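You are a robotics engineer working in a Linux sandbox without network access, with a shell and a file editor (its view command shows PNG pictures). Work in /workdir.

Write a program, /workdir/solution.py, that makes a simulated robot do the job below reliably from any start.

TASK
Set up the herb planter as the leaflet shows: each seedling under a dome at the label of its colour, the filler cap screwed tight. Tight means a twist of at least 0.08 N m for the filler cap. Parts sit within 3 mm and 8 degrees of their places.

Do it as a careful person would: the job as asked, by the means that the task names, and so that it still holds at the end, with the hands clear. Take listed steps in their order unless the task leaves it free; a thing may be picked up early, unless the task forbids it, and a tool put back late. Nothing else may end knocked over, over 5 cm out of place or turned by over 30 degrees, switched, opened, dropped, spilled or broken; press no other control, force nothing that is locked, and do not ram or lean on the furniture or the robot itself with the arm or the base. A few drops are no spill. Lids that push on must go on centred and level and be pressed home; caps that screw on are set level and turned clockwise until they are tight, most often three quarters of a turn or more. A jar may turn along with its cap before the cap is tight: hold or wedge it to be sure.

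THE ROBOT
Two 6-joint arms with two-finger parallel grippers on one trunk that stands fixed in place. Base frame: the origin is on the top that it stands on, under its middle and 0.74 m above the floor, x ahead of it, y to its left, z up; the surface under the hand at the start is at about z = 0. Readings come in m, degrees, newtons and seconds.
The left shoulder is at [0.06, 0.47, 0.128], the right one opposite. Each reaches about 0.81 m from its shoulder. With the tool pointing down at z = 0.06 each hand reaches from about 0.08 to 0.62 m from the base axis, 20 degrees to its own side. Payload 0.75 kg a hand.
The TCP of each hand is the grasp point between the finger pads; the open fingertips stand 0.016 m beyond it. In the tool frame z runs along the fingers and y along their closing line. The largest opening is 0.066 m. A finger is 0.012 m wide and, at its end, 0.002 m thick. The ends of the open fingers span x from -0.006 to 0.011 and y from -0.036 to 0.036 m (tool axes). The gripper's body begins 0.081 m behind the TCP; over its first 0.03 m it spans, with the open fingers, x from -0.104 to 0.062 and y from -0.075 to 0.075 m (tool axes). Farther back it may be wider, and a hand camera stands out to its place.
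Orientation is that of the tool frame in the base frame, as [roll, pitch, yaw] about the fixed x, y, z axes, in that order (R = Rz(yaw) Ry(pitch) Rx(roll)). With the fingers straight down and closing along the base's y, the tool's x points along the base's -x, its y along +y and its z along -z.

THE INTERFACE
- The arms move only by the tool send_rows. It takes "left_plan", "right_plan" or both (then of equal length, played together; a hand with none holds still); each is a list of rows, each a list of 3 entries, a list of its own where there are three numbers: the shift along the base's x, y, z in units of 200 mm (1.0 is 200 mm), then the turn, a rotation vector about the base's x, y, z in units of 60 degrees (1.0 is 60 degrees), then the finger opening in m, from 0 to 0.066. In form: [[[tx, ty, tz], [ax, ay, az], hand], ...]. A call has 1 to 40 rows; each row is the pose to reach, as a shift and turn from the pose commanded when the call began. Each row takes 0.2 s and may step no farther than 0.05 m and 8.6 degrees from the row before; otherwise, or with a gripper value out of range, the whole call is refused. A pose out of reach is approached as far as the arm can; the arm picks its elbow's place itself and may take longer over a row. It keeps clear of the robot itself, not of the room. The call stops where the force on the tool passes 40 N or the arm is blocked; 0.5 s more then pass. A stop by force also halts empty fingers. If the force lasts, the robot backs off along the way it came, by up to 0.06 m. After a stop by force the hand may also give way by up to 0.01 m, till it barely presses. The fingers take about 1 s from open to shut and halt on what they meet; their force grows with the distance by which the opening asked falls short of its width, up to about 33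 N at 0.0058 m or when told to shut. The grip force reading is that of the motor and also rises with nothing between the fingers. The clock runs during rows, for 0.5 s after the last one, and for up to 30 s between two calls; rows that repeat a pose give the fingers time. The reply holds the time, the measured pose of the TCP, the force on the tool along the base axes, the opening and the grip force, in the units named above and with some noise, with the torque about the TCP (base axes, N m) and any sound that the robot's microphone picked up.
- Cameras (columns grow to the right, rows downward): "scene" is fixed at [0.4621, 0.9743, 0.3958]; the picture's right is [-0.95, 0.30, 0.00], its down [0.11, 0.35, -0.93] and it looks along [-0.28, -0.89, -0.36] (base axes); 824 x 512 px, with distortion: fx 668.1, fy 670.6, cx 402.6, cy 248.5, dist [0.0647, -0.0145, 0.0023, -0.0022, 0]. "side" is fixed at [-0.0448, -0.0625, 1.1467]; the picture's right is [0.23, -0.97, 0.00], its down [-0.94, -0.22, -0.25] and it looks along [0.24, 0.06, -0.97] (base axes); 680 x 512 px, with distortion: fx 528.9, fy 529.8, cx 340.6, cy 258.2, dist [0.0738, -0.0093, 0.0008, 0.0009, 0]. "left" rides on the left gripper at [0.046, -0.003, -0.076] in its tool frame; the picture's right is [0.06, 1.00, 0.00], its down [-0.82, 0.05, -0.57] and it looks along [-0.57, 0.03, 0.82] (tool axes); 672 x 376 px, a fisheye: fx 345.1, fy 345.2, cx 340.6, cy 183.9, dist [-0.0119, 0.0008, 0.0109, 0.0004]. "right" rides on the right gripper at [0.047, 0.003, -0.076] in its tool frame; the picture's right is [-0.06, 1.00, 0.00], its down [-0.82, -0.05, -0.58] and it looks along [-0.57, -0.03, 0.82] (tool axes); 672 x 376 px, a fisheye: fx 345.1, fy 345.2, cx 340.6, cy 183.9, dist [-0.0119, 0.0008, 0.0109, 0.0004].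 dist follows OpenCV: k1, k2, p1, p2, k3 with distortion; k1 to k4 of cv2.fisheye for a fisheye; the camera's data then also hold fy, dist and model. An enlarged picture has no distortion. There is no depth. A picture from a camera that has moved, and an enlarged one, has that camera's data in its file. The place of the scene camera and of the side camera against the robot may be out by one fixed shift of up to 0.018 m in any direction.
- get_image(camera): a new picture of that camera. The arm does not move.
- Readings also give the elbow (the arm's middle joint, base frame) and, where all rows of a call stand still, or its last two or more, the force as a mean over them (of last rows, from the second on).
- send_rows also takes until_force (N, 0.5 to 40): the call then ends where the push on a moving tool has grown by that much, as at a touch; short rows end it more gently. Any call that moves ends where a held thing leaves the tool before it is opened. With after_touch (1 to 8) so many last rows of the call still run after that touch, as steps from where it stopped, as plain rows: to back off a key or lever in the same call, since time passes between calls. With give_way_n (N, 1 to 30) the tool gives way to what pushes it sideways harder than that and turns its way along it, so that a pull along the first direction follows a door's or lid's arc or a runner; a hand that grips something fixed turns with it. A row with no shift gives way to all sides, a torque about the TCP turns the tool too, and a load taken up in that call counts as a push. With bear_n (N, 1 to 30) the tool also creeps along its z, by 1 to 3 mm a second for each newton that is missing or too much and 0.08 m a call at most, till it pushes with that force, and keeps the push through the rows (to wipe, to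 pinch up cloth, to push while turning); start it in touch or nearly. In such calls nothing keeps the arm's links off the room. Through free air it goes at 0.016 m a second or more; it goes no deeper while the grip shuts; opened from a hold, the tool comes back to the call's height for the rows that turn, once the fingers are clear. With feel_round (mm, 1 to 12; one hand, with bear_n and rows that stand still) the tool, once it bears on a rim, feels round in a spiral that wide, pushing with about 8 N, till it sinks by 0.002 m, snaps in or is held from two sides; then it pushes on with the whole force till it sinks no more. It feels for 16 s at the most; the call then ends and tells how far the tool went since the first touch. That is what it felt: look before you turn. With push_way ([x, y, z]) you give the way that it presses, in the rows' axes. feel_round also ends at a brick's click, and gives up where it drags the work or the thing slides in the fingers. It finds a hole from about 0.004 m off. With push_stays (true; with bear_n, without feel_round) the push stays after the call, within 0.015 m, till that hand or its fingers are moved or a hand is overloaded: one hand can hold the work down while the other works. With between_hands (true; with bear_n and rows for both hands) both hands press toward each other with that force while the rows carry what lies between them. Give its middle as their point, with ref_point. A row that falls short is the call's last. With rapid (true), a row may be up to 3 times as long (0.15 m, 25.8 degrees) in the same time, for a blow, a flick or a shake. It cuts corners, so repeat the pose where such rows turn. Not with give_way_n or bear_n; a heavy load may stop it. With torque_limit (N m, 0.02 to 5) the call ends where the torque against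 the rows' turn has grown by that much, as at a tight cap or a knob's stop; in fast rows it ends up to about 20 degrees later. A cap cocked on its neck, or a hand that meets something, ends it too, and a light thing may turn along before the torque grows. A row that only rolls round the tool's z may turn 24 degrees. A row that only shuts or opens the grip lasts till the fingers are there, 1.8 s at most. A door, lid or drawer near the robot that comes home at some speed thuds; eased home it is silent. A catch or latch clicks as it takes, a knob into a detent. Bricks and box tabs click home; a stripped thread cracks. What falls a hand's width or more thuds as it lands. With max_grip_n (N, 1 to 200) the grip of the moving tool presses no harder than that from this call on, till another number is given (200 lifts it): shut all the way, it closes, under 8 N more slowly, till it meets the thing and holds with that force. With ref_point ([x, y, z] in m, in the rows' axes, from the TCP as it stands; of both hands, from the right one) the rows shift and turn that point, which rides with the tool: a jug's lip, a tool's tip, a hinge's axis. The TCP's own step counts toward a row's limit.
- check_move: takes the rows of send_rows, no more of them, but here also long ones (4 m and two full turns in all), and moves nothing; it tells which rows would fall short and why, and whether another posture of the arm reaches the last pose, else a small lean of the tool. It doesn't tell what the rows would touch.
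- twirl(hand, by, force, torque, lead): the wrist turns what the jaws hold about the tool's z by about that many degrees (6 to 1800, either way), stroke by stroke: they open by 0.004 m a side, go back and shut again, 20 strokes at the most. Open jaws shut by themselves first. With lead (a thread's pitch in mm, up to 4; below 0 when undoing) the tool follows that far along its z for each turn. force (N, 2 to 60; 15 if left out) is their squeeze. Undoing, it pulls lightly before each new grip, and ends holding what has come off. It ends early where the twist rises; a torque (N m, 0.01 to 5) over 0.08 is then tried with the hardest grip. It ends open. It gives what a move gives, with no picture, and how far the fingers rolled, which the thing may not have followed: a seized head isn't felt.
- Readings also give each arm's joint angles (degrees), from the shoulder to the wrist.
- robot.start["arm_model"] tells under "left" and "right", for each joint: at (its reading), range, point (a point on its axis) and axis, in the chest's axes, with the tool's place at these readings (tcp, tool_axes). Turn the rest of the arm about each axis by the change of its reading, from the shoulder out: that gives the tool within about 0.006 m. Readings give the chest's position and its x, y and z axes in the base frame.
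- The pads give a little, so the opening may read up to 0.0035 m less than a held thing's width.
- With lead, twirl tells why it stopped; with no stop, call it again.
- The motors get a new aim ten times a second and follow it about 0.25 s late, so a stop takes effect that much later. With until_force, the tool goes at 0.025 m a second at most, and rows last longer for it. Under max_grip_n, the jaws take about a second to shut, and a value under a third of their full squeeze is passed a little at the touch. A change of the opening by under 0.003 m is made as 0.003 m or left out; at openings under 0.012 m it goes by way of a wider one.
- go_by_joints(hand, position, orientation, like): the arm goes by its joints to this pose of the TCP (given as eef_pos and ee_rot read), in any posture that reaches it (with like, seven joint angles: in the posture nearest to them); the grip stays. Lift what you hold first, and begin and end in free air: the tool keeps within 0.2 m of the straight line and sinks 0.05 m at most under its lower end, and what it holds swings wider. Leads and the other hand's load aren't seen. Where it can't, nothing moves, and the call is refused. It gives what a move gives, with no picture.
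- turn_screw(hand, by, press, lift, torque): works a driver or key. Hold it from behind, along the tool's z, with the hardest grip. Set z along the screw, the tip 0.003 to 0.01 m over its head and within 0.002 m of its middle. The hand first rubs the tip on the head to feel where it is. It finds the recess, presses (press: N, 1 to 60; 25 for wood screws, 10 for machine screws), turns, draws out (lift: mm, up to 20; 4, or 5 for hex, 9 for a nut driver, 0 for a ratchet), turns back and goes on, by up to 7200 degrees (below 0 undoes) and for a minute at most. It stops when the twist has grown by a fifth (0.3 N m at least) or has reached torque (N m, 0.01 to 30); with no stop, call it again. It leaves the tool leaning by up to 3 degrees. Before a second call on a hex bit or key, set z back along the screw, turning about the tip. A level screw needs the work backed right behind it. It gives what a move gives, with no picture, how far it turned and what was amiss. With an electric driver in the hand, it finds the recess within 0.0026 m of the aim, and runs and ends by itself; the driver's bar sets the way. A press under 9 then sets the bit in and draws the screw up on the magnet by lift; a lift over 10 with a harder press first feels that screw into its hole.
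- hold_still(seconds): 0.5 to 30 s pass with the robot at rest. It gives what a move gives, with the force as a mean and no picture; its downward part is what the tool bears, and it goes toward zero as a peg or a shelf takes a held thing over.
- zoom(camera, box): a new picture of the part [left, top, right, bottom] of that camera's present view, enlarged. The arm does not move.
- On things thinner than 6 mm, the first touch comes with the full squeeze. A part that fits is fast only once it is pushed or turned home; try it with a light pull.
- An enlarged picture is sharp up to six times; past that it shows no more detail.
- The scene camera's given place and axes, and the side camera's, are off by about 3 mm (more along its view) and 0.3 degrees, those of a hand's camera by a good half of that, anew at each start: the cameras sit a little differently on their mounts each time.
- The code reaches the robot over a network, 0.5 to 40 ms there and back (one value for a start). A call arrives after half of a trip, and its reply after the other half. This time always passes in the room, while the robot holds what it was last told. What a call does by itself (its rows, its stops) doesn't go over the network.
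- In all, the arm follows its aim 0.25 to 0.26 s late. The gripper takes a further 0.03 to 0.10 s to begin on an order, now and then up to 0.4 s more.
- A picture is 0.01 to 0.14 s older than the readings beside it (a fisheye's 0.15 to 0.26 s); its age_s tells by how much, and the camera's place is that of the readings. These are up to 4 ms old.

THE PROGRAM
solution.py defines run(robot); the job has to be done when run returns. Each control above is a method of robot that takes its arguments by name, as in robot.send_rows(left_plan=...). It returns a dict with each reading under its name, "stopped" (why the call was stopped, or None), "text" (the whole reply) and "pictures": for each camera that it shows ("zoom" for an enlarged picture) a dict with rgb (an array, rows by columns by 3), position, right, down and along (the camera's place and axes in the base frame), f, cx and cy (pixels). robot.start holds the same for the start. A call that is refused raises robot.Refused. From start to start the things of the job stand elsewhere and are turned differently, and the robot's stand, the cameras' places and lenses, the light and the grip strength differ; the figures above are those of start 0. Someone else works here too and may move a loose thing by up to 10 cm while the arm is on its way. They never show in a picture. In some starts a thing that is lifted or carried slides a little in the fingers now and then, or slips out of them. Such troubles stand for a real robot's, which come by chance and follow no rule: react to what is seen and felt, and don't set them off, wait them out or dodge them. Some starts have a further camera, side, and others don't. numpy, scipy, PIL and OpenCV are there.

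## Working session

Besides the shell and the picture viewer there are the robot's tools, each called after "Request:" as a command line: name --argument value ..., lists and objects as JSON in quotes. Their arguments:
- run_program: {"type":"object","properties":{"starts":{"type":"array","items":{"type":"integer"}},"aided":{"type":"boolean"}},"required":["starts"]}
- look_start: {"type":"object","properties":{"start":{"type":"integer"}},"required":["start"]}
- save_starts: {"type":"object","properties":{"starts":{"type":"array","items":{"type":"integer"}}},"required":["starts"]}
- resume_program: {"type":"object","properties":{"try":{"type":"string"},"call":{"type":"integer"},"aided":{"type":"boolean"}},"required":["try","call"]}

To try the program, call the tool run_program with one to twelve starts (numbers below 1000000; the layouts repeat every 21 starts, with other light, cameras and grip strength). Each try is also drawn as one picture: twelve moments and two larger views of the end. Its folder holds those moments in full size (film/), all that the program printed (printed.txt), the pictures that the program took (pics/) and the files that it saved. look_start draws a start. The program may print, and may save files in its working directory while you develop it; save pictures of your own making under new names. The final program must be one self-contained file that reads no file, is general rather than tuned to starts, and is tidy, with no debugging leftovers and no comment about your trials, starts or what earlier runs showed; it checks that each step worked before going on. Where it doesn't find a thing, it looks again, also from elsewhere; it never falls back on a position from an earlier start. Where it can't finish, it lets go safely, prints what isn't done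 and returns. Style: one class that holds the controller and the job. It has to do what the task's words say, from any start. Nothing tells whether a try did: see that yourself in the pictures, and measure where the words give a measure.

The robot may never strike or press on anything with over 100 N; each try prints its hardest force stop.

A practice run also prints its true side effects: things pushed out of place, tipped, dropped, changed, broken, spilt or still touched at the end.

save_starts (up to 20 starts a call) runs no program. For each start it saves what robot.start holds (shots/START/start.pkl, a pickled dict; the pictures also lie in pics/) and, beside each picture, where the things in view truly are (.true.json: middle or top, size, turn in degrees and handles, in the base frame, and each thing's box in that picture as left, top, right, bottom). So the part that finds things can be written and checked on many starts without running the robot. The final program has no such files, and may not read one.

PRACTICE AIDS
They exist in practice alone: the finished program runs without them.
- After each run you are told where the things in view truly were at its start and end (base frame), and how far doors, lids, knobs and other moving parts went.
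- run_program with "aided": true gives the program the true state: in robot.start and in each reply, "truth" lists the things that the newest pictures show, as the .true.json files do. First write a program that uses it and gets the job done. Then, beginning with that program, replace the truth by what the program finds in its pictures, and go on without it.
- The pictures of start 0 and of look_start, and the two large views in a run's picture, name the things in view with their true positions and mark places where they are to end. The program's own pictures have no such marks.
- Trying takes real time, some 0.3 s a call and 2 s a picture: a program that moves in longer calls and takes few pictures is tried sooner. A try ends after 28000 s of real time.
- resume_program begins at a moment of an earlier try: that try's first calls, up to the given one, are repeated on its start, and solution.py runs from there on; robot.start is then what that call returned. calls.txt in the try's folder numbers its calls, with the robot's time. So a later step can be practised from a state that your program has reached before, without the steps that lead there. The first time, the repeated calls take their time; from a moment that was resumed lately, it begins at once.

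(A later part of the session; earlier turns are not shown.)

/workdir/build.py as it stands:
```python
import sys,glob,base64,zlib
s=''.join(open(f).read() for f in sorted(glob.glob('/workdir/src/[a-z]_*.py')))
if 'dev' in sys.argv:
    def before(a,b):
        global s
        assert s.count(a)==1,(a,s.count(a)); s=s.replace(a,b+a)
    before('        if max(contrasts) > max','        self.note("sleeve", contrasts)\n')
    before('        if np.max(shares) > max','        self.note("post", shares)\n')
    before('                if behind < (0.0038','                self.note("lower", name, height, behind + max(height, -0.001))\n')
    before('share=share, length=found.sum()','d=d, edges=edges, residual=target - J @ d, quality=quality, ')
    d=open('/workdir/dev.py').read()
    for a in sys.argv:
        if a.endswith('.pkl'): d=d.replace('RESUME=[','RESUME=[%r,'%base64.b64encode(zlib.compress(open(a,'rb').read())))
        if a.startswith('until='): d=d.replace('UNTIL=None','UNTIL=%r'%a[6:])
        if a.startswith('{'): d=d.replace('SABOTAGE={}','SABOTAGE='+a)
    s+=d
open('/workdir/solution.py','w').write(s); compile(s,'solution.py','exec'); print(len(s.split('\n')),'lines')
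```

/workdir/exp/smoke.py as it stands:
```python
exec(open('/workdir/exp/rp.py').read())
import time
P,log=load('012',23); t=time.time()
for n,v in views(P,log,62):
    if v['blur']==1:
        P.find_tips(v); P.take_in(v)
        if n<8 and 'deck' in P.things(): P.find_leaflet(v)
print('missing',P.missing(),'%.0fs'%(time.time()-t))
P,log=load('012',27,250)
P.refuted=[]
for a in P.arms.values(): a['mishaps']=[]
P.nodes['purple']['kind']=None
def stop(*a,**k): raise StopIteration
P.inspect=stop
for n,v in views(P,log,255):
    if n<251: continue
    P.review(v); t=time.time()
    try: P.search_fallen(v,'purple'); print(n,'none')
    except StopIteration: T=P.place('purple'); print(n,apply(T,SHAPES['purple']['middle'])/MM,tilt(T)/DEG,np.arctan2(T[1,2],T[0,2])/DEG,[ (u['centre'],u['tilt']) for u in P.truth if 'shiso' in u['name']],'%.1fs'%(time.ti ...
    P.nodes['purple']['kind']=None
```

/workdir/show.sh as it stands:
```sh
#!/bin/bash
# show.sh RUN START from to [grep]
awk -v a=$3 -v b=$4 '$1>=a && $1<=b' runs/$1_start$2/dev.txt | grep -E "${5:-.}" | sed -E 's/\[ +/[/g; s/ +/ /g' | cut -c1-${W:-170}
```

```bash
cd /workdir && ./show.sh 039 156 380 602 "TROUBLE|PLAN|FOUND|DROPPED|DONE|hood False|OVER" | cut -c1-140; python3 build.py dev '{"postz":0.012}' runs/039_start164/state_0428.pkl && python3 exp/smoke.py | tail -2
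```

```text
 387 1048 1134 TROUBLE the dome 2 is not where it was
 395 1082 1191 FOUND fallen dome 2 [149.81 -348.97 28.68] 
 395 1082 1199 PLAN dome 2 right lean -68 w 57 z 15 cost 12.4 ([0.41, -0.0], 90)
 402 1106 1219 TROUBLE the right arm was stopped: out of reach
 403 1109 1224 PLAN dome 2 left lean 68 w 14 z 64 cost inf None
 403 1109 1225 PLAN dome 3 right lean 7 w 14 z 64 cost 0.3 None
 419 1153 1265 OVER dome 3 table [0.75 -0.37 3.26 -0.02 -0.15 -0.05] | 
 424 1159 1272 TROUBLE no way to bring the dome 2 to its place
 433 1199 1325 FOUND fallen dome 2 [144.84 -348.51 28.80] 
 433 1199 1331 PLAN dome 2 right lean -82 w 57 z 27 cost 5.2 ([0.23, -0.45], 90)
 446 1235 1363 OVER dome 2 table [0.02 2.53 -0.37 0.02 -0.09 -0.02] | 
 451 1242 1374 PLAN dome 2 right lean -45 w 57 z 27 cost 3.4 None
 465 1282 1413 OVER dome 2 cup 2 [-0.23 -0.07 12.13 0.06 -0.01 0.10] | 
 472 1295 1440 DONE dome 2 [-0.13 0.29 -0.26] [0.46 0.68 -0.05] None
 472 1295 1440 PLAN dome 3 right lean 0 w 14 z 64 cost 0.0 None
 486 1331 1475 OVER dome 3 cup 3 [0.20 0.27 11.97 0.07 0.05 -0.03] | 
 492 1338 1487 DONE dome 3 [0.49 -0.55 -0.01] [-0.24 0.08 0.06] None
 492 1338 1488 PLAN post right lean 0 w 20 z 137 cost 0.3 None
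 512 1391 1537 OVER post deck [0.19 0.56 29.08 0.02 0.02 -0.13] | 
 520 1402 1552 DONE post [-0.37 0.16 0.12] [-0.53 0.02 -0.19] None
 520 1402 1557 PLAN hood left lean 0 w 34 z 20 cost 2.4 ([0.14, 0.06], 0)
 538 1467 1604 OVER hood table [0.56 -0.04 2.19 -0.06 -0.20 -0.15] | 
 543 1474 1609 PLAN hood right lean 0 w 26 z 20 cost 0.5 None
 551 1502 1625 TROUBLE the hood is not where it was
 562 1545 1660 FOUND fallen hood [140.03 58.79 0.10] 
 562 1545 1660 PLAN hood right lean 0 w 34 z 20 cost 0.8 None
 587 1614 1716 OVER hood post [0.39 0.20 28.94 -0.05 -0.02 0.06] | 
 595 1625 1730 DONE hood [-0.07 -0.03 0.11] [0.89 0.62 0.09] None
2331 lines
253 [419.78 573.61  19.54] 81.46900660687561 100.54068623588762 [([0.417, 0.578, 0.019], 82)] 3.4s
255 [420.85 573.6   19.96] 82.76583945857709 99.83739055235034 [([0.417, 0.578, 0.019], 82)] 5.2s
```

Request:
resume_program --try "039_start164" --call 428

```text
start 164: the program ran to its end; ended at 1319 s after 79 calls; force stops 0; side effects: none; picture: runs/040_start164/film.png
truly, at the start (base frame, m): planter tank middle [0.22, 0.012, 0.035], turned -104.0 degrees; level float middle [0.439, -0.321, 0.045], turned 82.0 degrees; planter deck middle [0.414, -0.058, 0.021], turned 95.0 degrees; planting cup middle [0.246, 0.225, 0.024], turned -74.0 degrees; basil seedling middle [0.36, 0.249, 0.044], turned -90.0 degrees; seedling dome middle [0.283, -0.231, 0.035], turned -91.0 degrees; planting cup middle [0.153, 0.23, 0.024], turned 154.0 degrees; shiso seedling middle [0.302, 0.476, 0.04], turned 12.0 degrees; seedling dome middle [0.215, -0.31, 0.035], turned -174.0 degrees; planting cup middle [0.209, 0.405, 0.024], turned 3.0 degrees; chive seedling middle [0.279, 0.319, 0.04], turned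 136.0 degrees; seedling dome middle [0.281, -0.48, 0.035], turned 112.0 degrees; lamp post middle [0.376, -0.42, 0.084], turned -91.0 degrees; lamp hood middle [0.459, 0.379, 0.015], turned 89.0 degrees; filler cap middle [0.367, -0.266, 0.008], turned -57.0 degrees; seedling holder middle [0.36, 0.324, 0.012], turned -90.0 degrees
truly, at the end (base frame, m): planter tank middle [0.22, 0.012, 0.035], turned -104.0 degrees; level float middle [0.226, -0.119, 0.053], turned 128.0 degrees; planter deck middle [0.22, 0.012, 0.085], turned -105.0 degrees; planting cup middle [0.209, 0.015, 0.066], turned -60.0 degrees; basil seedling middle [0.23, 0.096, 0.086], turned -119.0 degrees; seedling dome middle [0.208, 0.015, 0.116], turned 150.0 degrees; planting cup middle [0.187, -0.067, 0.066], turned 1.0 degrees; shiso seedling middle [0.208, 0.014, 0.086], turned -63.0 degrees; seedling dome middle [0.231, 0.096, 0.116], turned 51.0 degrees; planting cup middle [0.23, 0.096, 0.066], turned 29.0 degrees; chive seedling middle [0.187, -0.067, 0.086], turned -118.0 degrees; seedling dome middle [0.187, -0.066, 0.116], turned -170.0 degrees; lamp post middle [0.261, 0.001, 0.159], turned -105.0 degrees; lamp hood middle [0.23, 0.009, 0.227], turned -105.0 degrees; filler cap middle [0.292, 0.124, 0.086], turned -39.0 degrees; post holder middle [0.375, -0.42, 0.014], turned -91.0 degrees
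The planter is set up.
calls 507 real 190
```

```bash
cd /workdir && ./show.sh 040 164 428 470 "post|WIG|grip" | cut -c1-130; cp -r src tmp/src_041; python3 build.py dev && python3 exp/dry.py 5 | tail -2
```

```text
 428 1095 0 STATE before post 428
 428 1095 0 PLAN post right lean -15 w 12 z 137 cost 1.3 None
 431 1107 8 post True sh 0.92 len 80 shown 0.43 chi 0.5 d [-0.38 -0.14 0.12] [-0.01 0.03 -0.39] foot [-0.06 0.03 4.02]
 432 1109 9 grip right 0.0320 width 31.8
 434 1111 11 post True sh 0.98 len 97 shown 0.51 chi 1.9 d [-0.01 -1.08 0.46] [-0.22 -0.02 -0.11] foot [0.01 0.04 4.04]
 438 1118 16 grip right 0.0000 width 11.0
 442 1133 31 post True sh 0.89 len 105 shown 0.57 chi 3.0 d [-1.07 -1.72 -0.57] [-0.42 0.78 0.19] foot [38.23 0.14 146.15]
 444 1142 39 post True sh 0.92 len 190 shown 0.88 chi 2.6 d [-0.22 0.43 -1.38] [-0.15 -0.57 0.09] foot [38.24 -0.06 146.28]
 445 1142 43 post True sh 0.97 len 97 shown 0.37 chi 6.5 d [0.46 0.49 0.00] [-0.05 -0.36 -0.19] foot [38.40 -0.16 146.26]
 448 1153 52 post True sh 0.90 len 106 shown 0.57 chi 1.3 d [-0.43 -0.44 -0.01] [-0.12 0.15 0.30] foot [38.49 -0.05 146.24]
 448 1153 52 doubt deck post 1.23
 451 1168 64 post True sh 0.99 len 68 shown 0.38 chi 3.5 d [1.52 -0.88 0.05] [-0.06 -0.57 -0.44] foot [39.53 0.08 146.00]
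 452 1168 66 post True sh 0.99 len 130 shown 0.45 chi 6.9 d [0.57 -0.57 -0.09] [0.05 -0.37 -0.05] foot [39.95 0.16 145.96]
 452 1168 66 doubt deck post 0.29
 452 1168 66 doubt deck post 0.29
 457 1176 71 OVER post deck [0.57 0.85 42.21 0.07 0.05 0.01] | 
 458 1178 73 lower post 0.0217 0.0216
 459 1180 75 lower post 0.0135 0.0153
 460 1181 77 lower post 0.0052 0.0128
 460 1181 77 WIGGLE post 0.9000
 461 1187 86 lower post 0.0052 0.0124
 461 1187 86 WIGGLE post 1.8000
 462 1192 95 lower post 0.0052 0.0127
 463 1194 96 grip right 0.0320 width 31.8
 465 1197 98 grip right 0.0660 width 65.8
 466 1197 100 post True sh 0.99 len 81 shown 0.40 chi 0.2 d [0.29 -0.06 0.47] [0.05 0.09 -0.33] foot [-0.45 44.26 15.61]
 466 1197 100 DONE post [-0.50 0.26 0.06] [0.04 0.16 -0.08] None
2331 lines

calls 13 real 1
```

```bash
cd /workdir && python3 exp/dry.py 5 | tail -12; python3 exp/dry.py 3 | tail -2
```

```text
  File "<string>", line 2323, in run
  File "<string>", line 2182, in run
  File "<string>", line 2313, in survey
  File "<string>", line 1714, in survey
  File "<string>", line 1698, in take_in
  File "/workdir/exp/dry.py", line 33, in search
    kind=name.split()[0]; c=[t for t in s.truth if KIND.get(t['name'])==kind.replace('stand','post')]; t=c[min(len(c)-1,int(name[-1])-1 if ' ' in name else 0)]
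                                                                                                         ~^^^^^^^^^^^^^^^^^^^^^^^^^^^^^^^^^^^^^^^^^^^^^^^^^^^^^
IndexError: list index out of range

calls 13 real 1
The planter is set up.
calls 435 real 21
```

Request:
run_program --starts '[165,166,167,168,169,170,171,172,173,174,175,176]'

```text
start 165: the program ran to its end; ended at 1222 s after 470 calls; force stops 0; side effects: none; picture: runs/041_start165/film.png
truly, at the start (base frame, m): planter tank middle [0.23, -0.057, 0.035], turned 87.0 degrees; level float middle [0.366, -0.37, 0.045], turned 85.0 degrees; planter deck middle [0.429, -0.061, 0.021], turned -93.0 degrees; planting cup middle [0.07, 0.181, 0.024], turned 74.0 degrees; basil seedling middle [0.361, 0.17, 0.044], turned -90.0 degrees; seedling dome middle [0.067, -0.264, 0.035], turned -23.0 degrees; planting cup middle [0.205, 0.15, 0.024], turned -89.0 degrees; shiso seedling middle [0.27, 0.307, 0.04], turned -101.0 degrees; seedling dome middle [0.237, -0.428, 0.035], turned -16.0 degrees; planting cup middle [0.346, 0.423, 0.024], turned -145.0 degrees; chive seedling middle [0.361, 0.245, 0.044], turned -20.0 degrees; seedling dome middle [0.199, -0.601, 0.035], turned 67.0 degrees; lamp post middle [0.385, -0.469, 0.084], turned -67.0 degrees; lamp hood middle [0.459, 0.265, 0.015], turned -90.0 degrees; filler cap middle [0.18, -0.253, 0.008], turned -22.0 degrees; seedling holder middle [0.361, 0.245, 0.012], turned -90.0 degrees
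truly, at the end (base frame, m): planter tank middle [0.23, -0.057, 0.035], turned 87.0 degrees; level float middle [0.198, 0.07, 0.053], turned -98.0 degrees; planter deck middle [0.231, -0.056, 0.085], turned 86.0 degrees; planting cup middle [0.247, 0.027, 0.066], turned 101.0 degrees; basil seedling middle [0.237, -0.144, 0.086], turned 12.0 degrees; seedling dome middle [0.247, 0.028, 0.116], turned 109.0 degrees; planting cup middle [0.242, -0.057, 0.066], turned 118.0 degrees; shiso seedling middle [0.243, -0.059, 0.086], turned 15.0 degrees; seedling dome middle [0.237, -0.141, 0.116], turned 40.0 degrees; planting cup middle [0.237, -0.142, 0.066], turned -58.0 degrees; chive seedling middle [0.247, 0.026, 0.086], turned -53.0 degrees; seedling dome middle [0.243, -0.057, 0.116], turned 168.0 degrees; lamp post middle [0.188, -0.054, 0.159], turned 86.0 degrees; lamp hood middle [0.22, -0.056, 0.228], turned 86.0 degrees; filler cap middle [0.182, -0.179, 0.086], turned 169.0 degrees; post holder middle [0.385, -0.469, 0.014], turned -67.0 degrees
The planter is set up.
calls 470 real 1190

start 166: the program ran to its end; ended at 1314 s after 501 calls; force stops 0; side effects: none; picture: runs/041_start166/film.png
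truly, at the start (base frame, m): planter tank middle [0.231, -0.072, 0.035], turned -86.0 degrees; level float middle [0.275, -0.259, 0.045], turned -52.0 degrees; planter deck middle [0.423, -0.078, 0.021], turned -85.0 degrees; planting cup middle [0.169, 0.157, 0.024], turned 124.0 degrees; basil seedling middle [0.264, 0.141, 0.04], turned -91.0 degrees; seedling dome middle [0.079, -0.265, 0.035], turned 8.0 degrees; planting cup middle [0.308, 0.383, 0.024], turned 107.0 degrees; shiso seedling middle [0.36, 0.299, 0.044], turned -55.0 degrees; seedling dome middle [0.251, -0.33, 0.035], turned 10.0 degrees; planting cup middle [0.23, 0.254, 0.024], turned -137.0 degrees; chive seedling middle [0.36, 0.224, 0.044], turned -20.0 degrees; seedling dome middle [0.282, -0.438, 0.035], turned -135.0 degrees; lamp post middle [0.481, -0.451, 0.084], turned -123.0 degrees; lamp hood middle [0.523, 0.287, 0.015], turned -132.0 degrees; filler cap middle [0.48, -0.279, 0.008], turned 76.0 degrees; seedling holder middle [0.36, 0.224, 0.012], turned -90.0 degrees
truly, at the end (base frame, m): planter tank middle [0.231, -0.072, 0.035], turned -86.0 degrees; level float middle [0.279, -0.193, 0.053], turned -48.0 degrees; planter deck middle [0.231, -0.073, 0.085], turned -86.0 degrees; planting cup middle [0.226, -0.157, 0.066], turned -37.0 degrees; basil seedling middle [0.214, 0.009, 0.086], turned -107.0 degrees; seedling dome middle [0.22, -0.073, 0.116], turned -18.0 degrees; planting cup middle [0.213, 0.01, 0.066], turned 51.0 degrees; shiso seedling middle [0.219, -0.075, 0.086], turned 114.0 degrees; seedling dome middle [0.214, 0.011, 0.116], turned 178.0 degrees; planting cup middle [0.219, -0.073, 0.066], turned 43.0 degrees; chive seedling middle [0.226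, -0.158, 0.086], turned 149.0 degrees; seedling dome middle [0.226, -0.158, 0.116], turned -86.0 degrees; lamp post middle [0.273, -0.07, 0.159], turned -86.0 degrees; lamp hood middle [0.242, -0.072, 0.228], turned -86.0 degrees; filler cap middle [0.263, 0.056, 0.086], turned 126.0 degrees; post holder middle [0.48, -0.451, 0.014], turned -123.0 degrees
The planter is set up.
calls 501 real 1242

start 167: the program ran to its end; ended at 1294 s after 504 calls; force stops 0; side effects: none; picture: runs/041_start167/film.png
truly, at the start (base frame, m): planter tank middle [0.28, 0.009, 0.035], turned -90.0 degrees; level float middle [0.2, -0.372, 0.045], turned 33.0 degrees; planter deck middle [0.442, 0.016, 0.021], turned -84.0 degrees; planting cup middle [0.118, 0.221, 0.024], turned 16.0 degrees; basil seedling middle [0.325, 0.262, 0.044], turned -88.0 degrees; seedling dome middle [0.352, -0.216, 0.035], turned 135.0 degrees; planting cup middle [0.285, 0.507, 0.024], turned -116.0 degrees; shiso seedling middle [0.074, 0.323, 0.04], turned 156.0 degrees; seedling dome middle [0.152, -0.267, 0.035], turned -124.0 degrees; planting cup middle [0.222, 0.327, 0.024], turned 23.0 degrees; chive seedling middle [0.322, 0.337, 0.044], turned -18.0 degrees; seedling dome middle [0.312, -0.43, 0.035], turned -117.0 degrees; lamp post middle [0.351, -0.324, 0.084], turned -73.0 degrees; lamp hood middle [0.451, 0.396, 0.015], turned -77.0 degrees; filler cap middle [0.504, -0.184, 0.008], turned -87.0 degrees; post holder middle [0.351, -0.324, 0.014], turned -73.0 degrees
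truly, at the end (base frame, m): planter tank middle [0.28, 0.009, 0.035], turned -90.0 degrees; level float middle [0.32, -0.114, 0.053], turned 63.0 degrees; planter deck middle [0.279, 0.009, 0.085], turned -90.0 degrees; planting cup middle [0.268, 0.008, 0.066], turned 46.0 degrees; basil seedling middle [0.267, 0.093, 0.086], turned -104.0 degrees; seedling dome middle [0.266, 0.093, 0.116], turned 2.0 degrees; planting cup middle [0.268, -0.077, 0.066], turned -44.0 degrees; shiso seedling middle [0.269, 0.009, 0.086], turned -84.0 degrees; seedling dome middle [0.268, 0.008, 0.116], turned 71.0 degrees; planting cup middle [0.267, 0.093, 0.066], turned 8.0 degrees; chive seedling middle [0.267, -0.077, 0.086], turned 103.0 degrees; seedling dome middle [0.268, -0.077, 0.116], turned -72.0 degrees; lamp post middle [0.322, 0.009, 0.159], turned 90.0 degrees; lamp hood middle [0.29, 0.009, 0.228], turned -90.0 degrees; filler cap middle [0.32, 0.135, 0.086], turned 168.0 degrees; seedling holder middle [0.322, 0.337, 0.012], turned -88.0 degrees
The planter is set up.
calls 504 real 1291

start 168: the program ran to its end; ended at 1297 s after 500 calls; force stops 0; side effects: none; picture: runs/041_start168/film.png
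truly, at the start (base frame, m): planter tank middle [0.218, 0.074, 0.035], turned -94.0 degrees; level float middle [0.525, -0.233, 0.045], turned 39.0 degrees; planter deck middle [0.384, 0.065, 0.021], turned -91.0 degrees; planting cup middle [0.071, 0.277, 0.024], turned -131.0 degrees; basil seedling middle [0.31, 0.299, 0.044], turned -90.0 degrees; seedling dome middle [0.275, -0.158, 0.035], turned -106.0 degrees; planting cup middle [0.178, 0.311, 0.024], turned 155.0 degrees; shiso seedling middle [0.328, 0.536, 0.04], turned -144.0 degrees; seedling dome middle [0.171, -0.136, 0.035], turned -81.0 degrees; planting cup middle [0.217, 0.411, 0.024], turned 12.0 degrees; chive seedling middle [0.31, 0.45, 0.044], turned -136.0 degrees; seedling dome middle [0.051, -0.32, 0.035], turned -74.0 degrees; lamp post middle [0.289, -0.376, 0.084], turned -126.0 degrees; lamp hood middle [0.423, 0.374, 0.015], turned -91.0 degrees; filler cap middle [0.367, -0.197, 0.008], turned -136.0 degrees; post holder middle [0.289, -0.376, 0.014], turned -126.0 degrees
truly, at the end (base frame, m): planter tank middle [0.218, 0.073, 0.035], turned -94.0 degrees; level float middle [0.249, -0.053, 0.053], turned -54.0 degrees; planter deck middle [0.218, 0.072, 0.085], turned -94.0 degrees; planting cup middle [0.2, -0.012, 0.066], turned -120.0 degrees; basil seedling middle [0.212, 0.156, 0.086], turned -123.0 degrees; seedling dome middle [0.199, -0.011, 0.116], turned -95.0 degrees; planting cup middle [0.212, 0.158, 0.066], turned 136.0 degrees; shiso seedling middle [0.206, 0.072, 0.086], turned 138.0 degrees; seedling dome middle [0.213, 0.157, 0.116], turned 95.0 degrees; planting cup middle [0.206, 0.073, 0.066], turned -6.0 degrees; chive seedling middle [0.2,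 -0.013, 0.086], turned 146.0 degrees; seedling dome middle [0.206, 0.074, 0.116], turned 114.0 degrees; lamp post middle [0.26, 0.069, 0.159], turned 86.0 degrees; lamp hood middle [0.229, 0.072, 0.228], turned -94.0 degrees; filler cap middle [0.268, 0.195, 0.086], turned -19.0 degrees; post holder middle [0.289, -0.376, 0.014], turned -126.0 degrees
The planter is set up.
calls 500 real 1293

start 169: the program ran to its end; ended at 1350 s after 520 calls; force stops 0; side effects: none; picture: runs/041_start169/film.png
truly, at the start (base frame, m): planter tank middle [0.254, 0.05, 0.035], turned -86.0 degrees; level float middle [0.135, -0.069, 0.045], turned -35.0 degrees; planter deck middle [0.438, 0.067, 0.021], turned -85.0 degrees; planting cup middle [0.178, 0.299, 0.024], turned -86.0 degrees; basil seedling middle [0.368, 0.281, 0.044], turned -96.0 degrees; seedling dome middle [0.3, -0.162, 0.035], turned -3.0 degrees; planting cup middle [0.264, 0.344, 0.024], turned 24.0 degrees; shiso seedling middle [0.388, 0.513, 0.04], turned 109.0 degrees; seedling dome middle [0.227, -0.258, 0.035], turned -90.0 degrees; planting cup middle [0.306, 0.55, 0.024], turned -101.0 degrees; chive seedling middle [0.375, 0.356, 0.044], turned -26.0 degrees; seedling dome middle [0.238, -0.388, 0.035], turned 39.0 degrees; lamp post middle [0.464, -0.325, 0.084], turned -116.0 degrees; lamp hood middle [0.513, 0.475, 0.015], turned -86.0 degrees; filler cap middle [0.468, -0.24, 0.008], turned 89.0 degrees; post holder middle [0.464, -0.325, 0.014], turned -116.0 degrees
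truly, at the end (base frame, m): planter tank middle [0.254, 0.05, 0.035], turned -86.0 degrees; level float middle [0.303, -0.072, 0.053], turned -46.0 degrees; planter deck middle [0.254, 0.049, 0.085], turned -85.0 degrees; planting cup middle [0.242, 0.048, 0.066], turned -31.0 degrees; basil seedling middle [0.235, 0.132, 0.086], turned -137.0 degrees; seedling dome middle [0.249, -0.036, 0.116], turned 16.0 degrees; planting cup middle [0.235, 0.133, 0.066], turned 52.0 degrees; shiso seedling middle [0.242, 0.048, 0.086], turned 39.0 degrees; seedling dome middle [0.235, 0.132, 0.116], turned 140.0 degrees; planting cup middle [0.249, -0.037, 0.066], turned 23.0 degrees; chive seedling middle [0.248, -0.037, 0.086], turned 144.0 degrees; seedling dome middle [0.242, 0.049, 0.116], turned -77.0 degrees; lamp post middle [0.296, 0.052, 0.159], turned -86.0 degrees; lamp hood middle [0.264, 0.05, 0.228], turned -86.0 degrees; filler cap middle [0.285, 0.178, 0.086], turned -10.0 degrees; seedling holder middle [0.375, 0.356, 0.012], turned -96.0 degrees
the cup 1 is not where it was
the left arm was stopped: stopped in row 10 (left hand): the held thing left the tool; the commanded pose is now the measured one
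The planter is set up.
calls 520 real 1342

start 170: the program ran to its end; ended at 1274 s after 497 calls; force stops 0; side effects: none; picture: runs/041_start170/film.png
truly, at the start (base frame, m): planter tank middle [0.185, 0.01, 0.035], turned -90.0 degrees; level float middle [0.503, -0.29, 0.045], turned 100.0 degrees; planter deck middle [0.424, -0.035, 0.021], turned -80.0 degrees; planting cup middle [0.27, 0.453, 0.024], turned -95.0 degrees; basil seedling middle [0.366, 0.168, 0.04], turned -104.0 degrees; seedling dome middle [0.248, -0.188, 0.035], turned -87.0 degrees; planting cup middle [0.079, 0.306, 0.024], turned 133.0 degrees; shiso seedling middle [0.372, 0.392, 0.044], turned -50.0 degrees; seedling dome middle [0.211, -0.274, 0.035], turned -5.0 degrees; planting cup middle [0.17, 0.292, 0.024], turned -84.0 degrees; chive seedling middle [0.378, 0.317, 0.044], turned -15.0 degrees; seedling dome middle [0.147, -0.355, 0.035], turned 49.0 degrees; lamp post middle [0.33, -0.413, 0.084], turned -123.0 degrees; lamp hood middle [0.518, 0.417, 0.015], turned -88.0 degrees; filler cap middle [0.35, -0.25, 0.008], turned -124.0 degrees; post holder middle [0.33, -0.413, 0.014], turned -123.0 degrees
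truly, at the end (base frame, m): planter tank middle [0.185, 0.01, 0.035], turned -90.0 degrees; level float middle [0.224, -0.114, 0.053], turned 129.0 degrees; planter deck middle [0.185, 0.01, 0.085], turned -91.0 degrees; planting cup middle [0.172, -0.076, 0.066], turned -21.0 degrees; basil seedling middle [0.175, 0.094, 0.086], turned -135.0 degrees; seedling dome middle [0.172, -0.075, 0.116], turned -75.0 degrees; planting cup middle [0.172, 0.01, 0.066], turned 162.0 degrees; shiso seedling middle [0.173, 0.01, 0.086], turned -111.0 degrees; seedling dome middle [0.174, 0.096, 0.116], turned 175.0 degrees; planting cup middle [0.174, 0.095, 0.066], turned -100.0 degrees; chive seedling middle [0.173, -0.076, 0.086], turned 74.0 degrees; seedling dome middle [0.172, 0.011, 0.116], turned -42.0 degrees; lamp post middle [0.227, 0.009, 0.159], turned 89.0 degrees; lamp hood middle [0.195, 0.009, 0.227], turned -91.0 degrees; filler cap middle [0.227, 0.135, 0.086], turned -108.0 degrees; post holder middle [0.33, -0.413, 0.014], turned -123.0 degrees
The planter is set up.
calls 497 real 1230

start 171: the program ran to its end; ended at 1230 s after 474 calls; force stops 0; side effects: none; picture: runs/041_start171/film.png
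truly, at the start (base frame, m): planter tank middle [0.284, -0.068, 0.035], turned -93.0 degrees; level float middle [0.435, -0.293, 0.045], turned 37.0 degrees; planter deck middle [0.45, -0.05, 0.021], turned -92.0 degrees; planting cup middle [0.089, 0.112, 0.024], turned 129.0 degrees; basil seedling middle [0.174, 0.103, 0.04], turned 98.0 degrees; seedling dome middle [0.114, -0.246, 0.035], turned 17.0 degrees; planting cup middle [0.223, 0.18, 0.024], turned -98.0 degrees; shiso seedling middle [0.339, 0.363, 0.044], turned -50.0 degrees; seedling dome middle [0.248, -0.347, 0.035], turned 170.0 degrees; planting cup middle [0.214, 0.391, 0.024], turned 125.0 degrees; chive seedling middle [0.346, 0.288, 0.044], turned -15.0 degrees; seedling dome middle [0.22, -0.463, 0.035], turned 149.0 degrees; lamp post middle [0.449, -0.389, 0.084], turned -74.0 degrees; lamp hood middle [0.561, 0.314, 0.015], turned 2.0 degrees; filler cap middle [0.352, -0.32, 0.008], turned 59.0 degrees; seedling holder middle [0.346, 0.288, 0.012], turned -85.0 degrees
truly, at the end (base frame, m): planter tank middle [0.284, -0.068, 0.035], turned -93.0 degrees; level float middle [0.317, -0.195, 0.053], turned 20.0 degrees; planter deck middle [0.283, -0.069, 0.085], turned -93.0 degrees; planting cup middle [0.267, -0.153, 0.066], turned -113.0 degrees; basil seedling middle [0.276, 0.016, 0.086], turned 109.0 degrees; seedling dome middle [0.267, -0.152, 0.116], turned -1.0 degrees; planting cup middle [0.271, -0.069, 0.066], turned 94.0 degrees; shiso seedling middle [0.271, -0.07, 0.086], turned 114.0 degrees; seedling dome middle [0.275, 0.017, 0.116], turned 62.0 degrees; planting cup middle [0.276, 0.017, 0.066], turned 92.0 degrees; chive seedling middle [0.267, -0.153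, 0.086], turned 132.0 degrees; seedling dome middle [0.271, -0.069, 0.116], turned -153.0 degrees; lamp post middle [0.325, -0.071, 0.159], turned 87.0 degrees; lamp hood middle [0.294, -0.069, 0.228], turned -93.0 degrees; filler cap middle [0.331, 0.055, 0.086], turned 101.0 degrees; seedling holder middle [0.346, 0.288, 0.012], turned -85.0 degrees
the deck is not where it was
The planter is set up.
calls 474 real 1241

start 172: the program ran to its end; ended at 1137 s after 455 calls; force stops 0; side effects: none; picture: runs/041_start172/film.png
truly, at the start (base frame, m): planter tank middle [0.175, -0.021, 0.035], turned 106.0 degrees; level float middle [0.447, -0.395, 0.045], turned -35.0 degrees; planter deck middle [0.401, -0.071, 0.021], turned -87.0 degrees; planting cup middle [0.117, 0.22, 0.024], turned -64.0 degrees; basil seedling middle [0.338, 0.149, 0.044], turned -93.0 degrees; seedling dome middle [0.215, -0.247, 0.035], turned 33.0 degrees; planting cup middle [0.155, 0.361, 0.024], turned 86.0 degrees; shiso seedling middle [0.445, 0.328, 0.04], turned 164.0 degrees; seedling dome middle [0.303, -0.311, 0.035], turned 84.0 degrees; planting cup middle [0.227, 0.275, 0.024], turned -76.0 degrees; chive seedling middle [0.342, 0.224, 0.044], turned -23.0 degrees; seedling dome middle [0.208, -0.373, 0.035], turned 152.0 degrees; lamp post middle [0.341, -0.514, 0.084], turned -55.0 degrees; lamp hood middle [0.567, 0.302, 0.015], turned 85.0 degrees; filler cap middle [0.384, -0.385, 0.008], turned -162.0 degrees; seedling holder middle [0.342, 0.224, 0.012], turned -93.0 degrees
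truly, at the end (base frame, m): planter tank middle [0.176, -0.021, 0.035], turned 106.0 degrees; level float middle [0.104, 0.087, 0.053], turned -120.0 degrees; planter deck middle [0.176, -0.021, 0.085], turned 106.0 degrees; planting cup middle [0.187, -0.017, 0.066], turned -105.0 degrees; basil seedling middle [0.212, -0.1, 0.086], turned 29.0 degrees; seedling dome middle [0.187, -0.017, 0.116], turned 49.0 degrees; planting cup middle [0.164, 0.065, 0.066], turned 60.0 degrees; shiso seedling middle [0.187, -0.018, 0.086], turned 100.0 degrees; seedling dome middle [0.164, 0.066, 0.116], turned -20.0 degrees; planting cup middle [0.212, -0.099, 0.066], turned 45.0 degrees; chive seedling middle [0.164, 0.065, 0.086], turned -52.0 degrees; seedling dome middle [0.211, -0.099, 0.116], turned -162.0 degrees; lamp post middle [0.136, -0.032, 0.159], turned 106.0 degrees; lamp hood middle [0.166, -0.024, 0.228], turned 106.0 degrees; filler cap middle [0.172, -0.153, 0.086], turned 79.0 degrees; post holder middle [0.34, -0.514, 0.014], turned -55.0 degrees
The planter is set up.
calls 455 real 1127

start 173: the program ran to its end; ended at 1163 s after 468 calls; force stops 0; side effects: none; picture: runs/041_start173/film.png
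truly, at the start (base frame, m): planter tank middle [0.207, 0.088, 0.035], turned -83.0 degrees; level float middle [0.288, -0.206, 0.045], turned -47.0 degrees; planter deck middle [0.41, -0.026, 0.021], turned -97.0 degrees; planting cup middle [0.101, 0.309, 0.024], turned -108.0 degrees; basil seedling middle [0.325, 0.326, 0.044], turned -87.0 degrees; seedling dome middle [0.169, -0.218, 0.035], turned -4.0 degrees; planting cup middle [0.23, 0.369, 0.024], turned -111.0 degrees; shiso seedling middle [0.317, 0.476, 0.044], turned -52.0 degrees; seedling dome middle [0.059, -0.323, 0.035], turned 33.0 degrees; planting cup middle [0.21, 0.525, 0.024], turned -58.0 degrees; chive seedling middle [0.321, 0.401, 0.044], turned -17.0 degrees; seedling dome middle [0.289, -0.347, 0.035], turned 88.0 degrees; lamp post middle [0.394, -0.319, 0.084], turned -103.0 degrees; lamp hood middle [0.434, 0.285, 0.015], turned -96.0 degrees; filler cap middle [0.25, -0.13, 0.008], turned -165.0 degrees; post holder middle [0.394, -0.319, 0.014], turned -103.0 degrees
truly, at the end (base frame, m): planter tank middle [0.206, 0.088, 0.035], turned -83.0 degrees; level float middle [0.261, -0.03, 0.053], turned -25.0 degrees; planter deck middle [0.206, 0.087, 0.085], turned -83.0 degrees; planting cup middle [0.205, 0.002, 0.066], turned -101.0 degrees; basil seedling middle [0.184, 0.169, 0.086], turned -125.0 degrees; seedling dome middle [0.205, 0.003, 0.116], turned -11.0 degrees; planting cup middle [0.184, 0.169, 0.066], turned -150.0 degrees; shiso seedling middle [0.195, 0.086, 0.086], turned -103.0 degrees; seedling dome middle [0.195, 0.087, 0.116], turned -141.0 degrees; planting cup middle [0.195, 0.087, 0.066], turned -98.0 degrees; chive seedling middle [0.206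, 0.002, 0.086], turned -70.0 degrees; seedling dome middle [0.184, 0.169, 0.116], turned -116.0 degrees; lamp post middle [0.248, 0.093, 0.159], turned 97.0 degrees; lamp hood middle [0.216, 0.089, 0.228], turned -83.0 degrees; filler cap middle [0.231, 0.217, 0.086], turned -68.0 degrees; seedling holder middle [0.321, 0.401, 0.012], turned -87.0 degrees
The planter is set up.
calls 468 real 1172

start 174: the program ran to its end; ended at 1350 s after 526 calls; force stops 0; side effects: none; picture: runs/041_start174/film.png
truly, at the start (base frame, m): planter tank middle [0.26, 0.03, 0.035], turned -83.0 degrees; level float middle [0.418, -0.129, 0.045], turned 155.0 degrees; planter deck middle [0.432, 0.066, 0.021], turned -87.0 degrees; planting cup middle [0.209, 0.294, 0.024], turned 22.0 degrees; basil seedling middle [0.337, 0.303, 0.044], turned -90.0 degrees; seedling dome middle [0.305, -0.201, 0.035], turned 1.0 degrees; planting cup middle [0.086, 0.339, 0.024], turned 105.0 degrees; shiso seedling middle [0.418, 0.549, 0.04], turned 53.0 degrees; seedling dome middle [0.049, -0.125, 0.035], turned -95.0 degrees; planting cup middle [0.271, 0.554, 0.024], turned 92.0 degrees; chive seedling middle [0.337, 0.378, 0.044], turned -20.0 degrees; seedling dome middle [0.281, -0.303, 0.035], turned 166.0 degrees; lamp post middle [0.392, -0.332, 0.084], turned -76.0 degrees; lamp hood middle [0.544, 0.384, 0.015], turned -11.0 degrees; filler cap middle [0.445, -0.22, 0.008], turned -3.0 degrees; post holder middle [0.392, -0.332, 0.014], turned -76.0 degrees
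truly, at the end (base frame, m): planter tank middle [0.261, 0.029, 0.035], turned -84.0 degrees; level float middle [0.313, -0.091, 0.053], turned 161.0 degrees; planter deck middle [0.261, 0.028, 0.085], turned -84.0 degrees; planting cup middle [0.239, 0.111, 0.066], turned -1.0 degrees; basil seedling middle [0.238, 0.111, 0.086], turned -129.0 degrees; seedling dome middle [0.258, -0.059, 0.116], turned 22.0 degrees; planting cup middle [0.248, 0.027, 0.066], turned 156.0 degrees; shiso seedling middle [0.249, 0.025, 0.086], turned -31.0 degrees; seedling dome middle [0.247, 0.027, 0.116], turned 121.0 degrees; planting cup middle [0.258, -0.058, 0.066], turned -143.0 degrees; chive seedling middle [0.258, -0.057, 0.086], turned 77.0 degrees; seedling dome middle [0.239, 0.111, 0.116], turned 7.0 degrees; lamp post middle [0.303, 0.033, 0.159], turned 96.0 degrees; lamp hood middle [0.271, 0.029, 0.228], turned -84.0 degrees; filler cap middle [0.287, 0.158, 0.086], turned -87.0 degrees; seedling holder middle [0.337, 0.378, 0.012], turned -90.0 degrees
The planter is set up.
calls 526 real 1308

start 175: the program ran to its end; ended at 1374 s after 531 calls; force stops 0; side effects: none; picture: runs/041_start175/film.png
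truly, at the start (base frame, m): planter tank middle [0.189, -0.105, 0.035], turned -80.0 degrees; level float middle [0.337, -0.444, 0.045], turned -82.0 degrees; planter deck middle [0.426, -0.158, 0.021], turned -88.0 degrees; planting cup middle [0.286, 0.144, 0.024], turned -95.0 degrees; basil seedling middle [0.361, 0.046, 0.04], turned -32.0 degrees; seedling dome middle [0.175, -0.339, 0.035], turned -55.0 degrees; planting cup middle [0.216, 0.367, 0.024], turned -15.0 degrees; shiso seedling middle [0.258, 0.268, 0.04], turned 15.0 degrees; seedling dome middle [0.242, -0.45, 0.035], turned -2.0 degrees; planting cup middle [0.465, 0.041, 0.024], turned -92.0 degrees; chive seedling middle [0.149, 0.225, 0.04], turned -68.0 degrees; seedling dome middle [0.206, -0.591, 0.035], turned 162.0 degrees; lamp post middle [0.352, -0.51, 0.084], turned -87.0 degrees; lamp hood middle [0.55, 0.276, 0.015], turned 8.0 degrees; filler cap middle [0.401, -0.378, 0.008], turned 6.0 degrees; seedling holder middle [0.36, 0.224, 0.012], turned -90.0 degrees
truly, at the end (base frame, m): planter tank middle [0.189, -0.105, 0.035], turned -80.0 degrees; level float middle [0.25, -0.22, 0.053], turned 8.0 degrees; planter deck middle [0.188, -0.106, 0.085], turned -80.0 degrees; planting cup middle [0.177, -0.108, 0.066], turned 107.0 degrees; basil seedling middle [0.161, -0.026, 0.086], turned -51.0 degrees; seedling dome middle [0.162, -0.024, 0.116], turned -29.0 degrees; planting cup middle [0.162, -0.025, 0.066], turned -64.0 degrees; shiso seedling middle [0.177, -0.11, 0.086], turned -170.0 degrees; seedling dome middle [0.176, -0.109, 0.116], turned 69.0 degrees; planting cup middle [0.192, -0.192, 0.066], turned 85.0 degrees; chive seedling middle [0.192, -0.191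, 0.086], turned -20.0 degrees; seedling dome middle [0.192, -0.192, 0.116], turned -97.0 degrees; lamp post middle [0.23, -0.098, 0.159], turned -80.0 degrees; lamp hood middle [0.199, -0.103, 0.228], turned -80.0 degrees; filler cap middle [0.206, 0.026, 0.086], turned -118.0 degrees; post holder middle [0.352, -0.51, 0.014], turned -87.0 degrees
the right arm was stopped: stopped in row 7 (right hand): the held thing left the tool; the commanded pose is now the measured one
The planter is set up.
calls 531 real 1322

start 176: the program ran to its end; ended at 1151 s after 453 calls; force stops 0; side effects: none; picture: runs/041_start176/film.png
truly, at the start (base frame, m): planter tank middle [0.193, 0.01, 0.035], turned -71.0 degrees; level float middle [0.326, -0.294, 0.045], turned -144.0 degrees; planter deck middle [0.417, 0.016, 0.021], turned -93.0 degrees; planting cup middle [0.14, 0.237, 0.024], turned 118.0 degrees; basil seedling middle [0.376, 0.266, 0.044], turned -92.0 degrees; seedling dome middle [0.233, -0.239, 0.035], turned -84.0 degrees; planting cup middle [0.166, 0.332, 0.024], turned 19.0 degrees; shiso seedling middle [0.326, 0.501, 0.04], turned 160.0 degrees; seedling dome middle [0.043, -0.292, 0.035], turned 76.0 degrees; planting cup middle [0.273, 0.241, 0.024], turned -115.0 degrees; chive seedling middle [0.378, 0.341, 0.044], turned -22.0 degrees; seedling dome middle [0.366, -0.43, 0.035], turned 169.0 degrees; lamp post middle [0.463, -0.343, 0.084], turned -73.0 degrees; lamp hood middle [0.562, 0.316, 0.015], turned -168.0 degrees; filler cap middle [0.394, -0.23, 0.008], turned -59.0 degrees; seedling holder middle [0.378, 0.341, 0.012], turned -92.0 degrees
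truly, at the end (base frame, m): planter tank middle [0.193, 0.01, 0.035], turned -71.0 degrees; level float middle [0.27, -0.094, 0.053], turned -111.0 degrees; planter deck middle [0.192, 0.011, 0.085], turned -71.0 degrees; planting cup middle [0.181, 0.007, 0.066], turned 78.0 degrees; basil seedling middle [0.154, 0.086, 0.086], turned -133.0 degrees; seedling dome middle [0.181, 0.008, 0.116], turned -66.0 degrees; planting cup middle [0.209, -0.075, 0.066], turned -143.0 degrees; shiso seedling middle [0.18, 0.007, 0.086], turned 103.0 degrees; seedling dome middle [0.208, -0.075, 0.116], turned 35.0 degrees; planting cup middle [0.153, 0.087, 0.066], turned -143.0 degrees; chive seedling middle [0.208, -0.076, 0.086], turned 132.0 degrees; seedling dome middle [0.154, 0.087, 0.116], turned 98.0 degrees; lamp post middle [0.232, 0.024, 0.159], turned 109.0 degrees; lamp hood middle [0.202, 0.014, 0.228], turned -71.0 degrees; filler cap middle [0.19, 0.143, 0.086], turned 4.0 degrees; seedling holder middle [0.378, 0.341, 0.012], turned -92.0 degrees
The planter is set up.
calls 453 real 1118
```

```bash
cd /workdir && ls && wc -l src/*.py && cat build.py && diff -rq src tmp/src_041
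```

```text
build.py
dev.py
exp
mont.py
pics
pv.py
runs
shots
show.sh
solution.py
src
start0
tmp
   142 src/a_geom.py
   268 src/b_parts.py
   224 src/c_vision.py
   145 src/d_arm.py
   161 src/e_ways.py
   555 src/f_planter.py
   701 src/g_job.py
  2196 total
import sys,glob,base64,zlib
s=''.join(open(f).read() for f in sorted(glob.glob('/workdir/src/[a-z]_*.py')))
if 'dev' in sys.argv:
    def before(a,b):
        global s
        assert s.count(a)==1,(a,s.count(a)); s=s.replace(a,b+a)
    before('        if max(contrasts) > max','        self.note("sleeve", contrasts)\n')
    before('        if np.max(shares) > max','        self.note("post", shares)\n')
    before('                if behind < (0.0038','                self.note("lower", name, height, behind + max(height, -0.001))\n')
    before('share=share, length=found.sum()','d=d, edges=edges, residual=target - J @ d, quality=quality, ')
    d=open('/workdir/dev.py').read()
    for a in sys.argv:
        if a.endswith('.pkl'): d=d.replace('RESUME=[','RESUME=[%r,'%base64.b64encode(zlib.compress(open(a,'rb').read())))
        if a.startswith('until='): d=d.replace('UNTIL=None','UNTIL=%r'%a[6:])
        if a.startswith('{'): d=d.replace('SABOTAGE={}','SABOTAGE='+a)
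    s+=d
open('/workdir/solution.py','w').write(s); compile(s,'solution.py','exec'); print(len(s.split('\n')),'lines')
```

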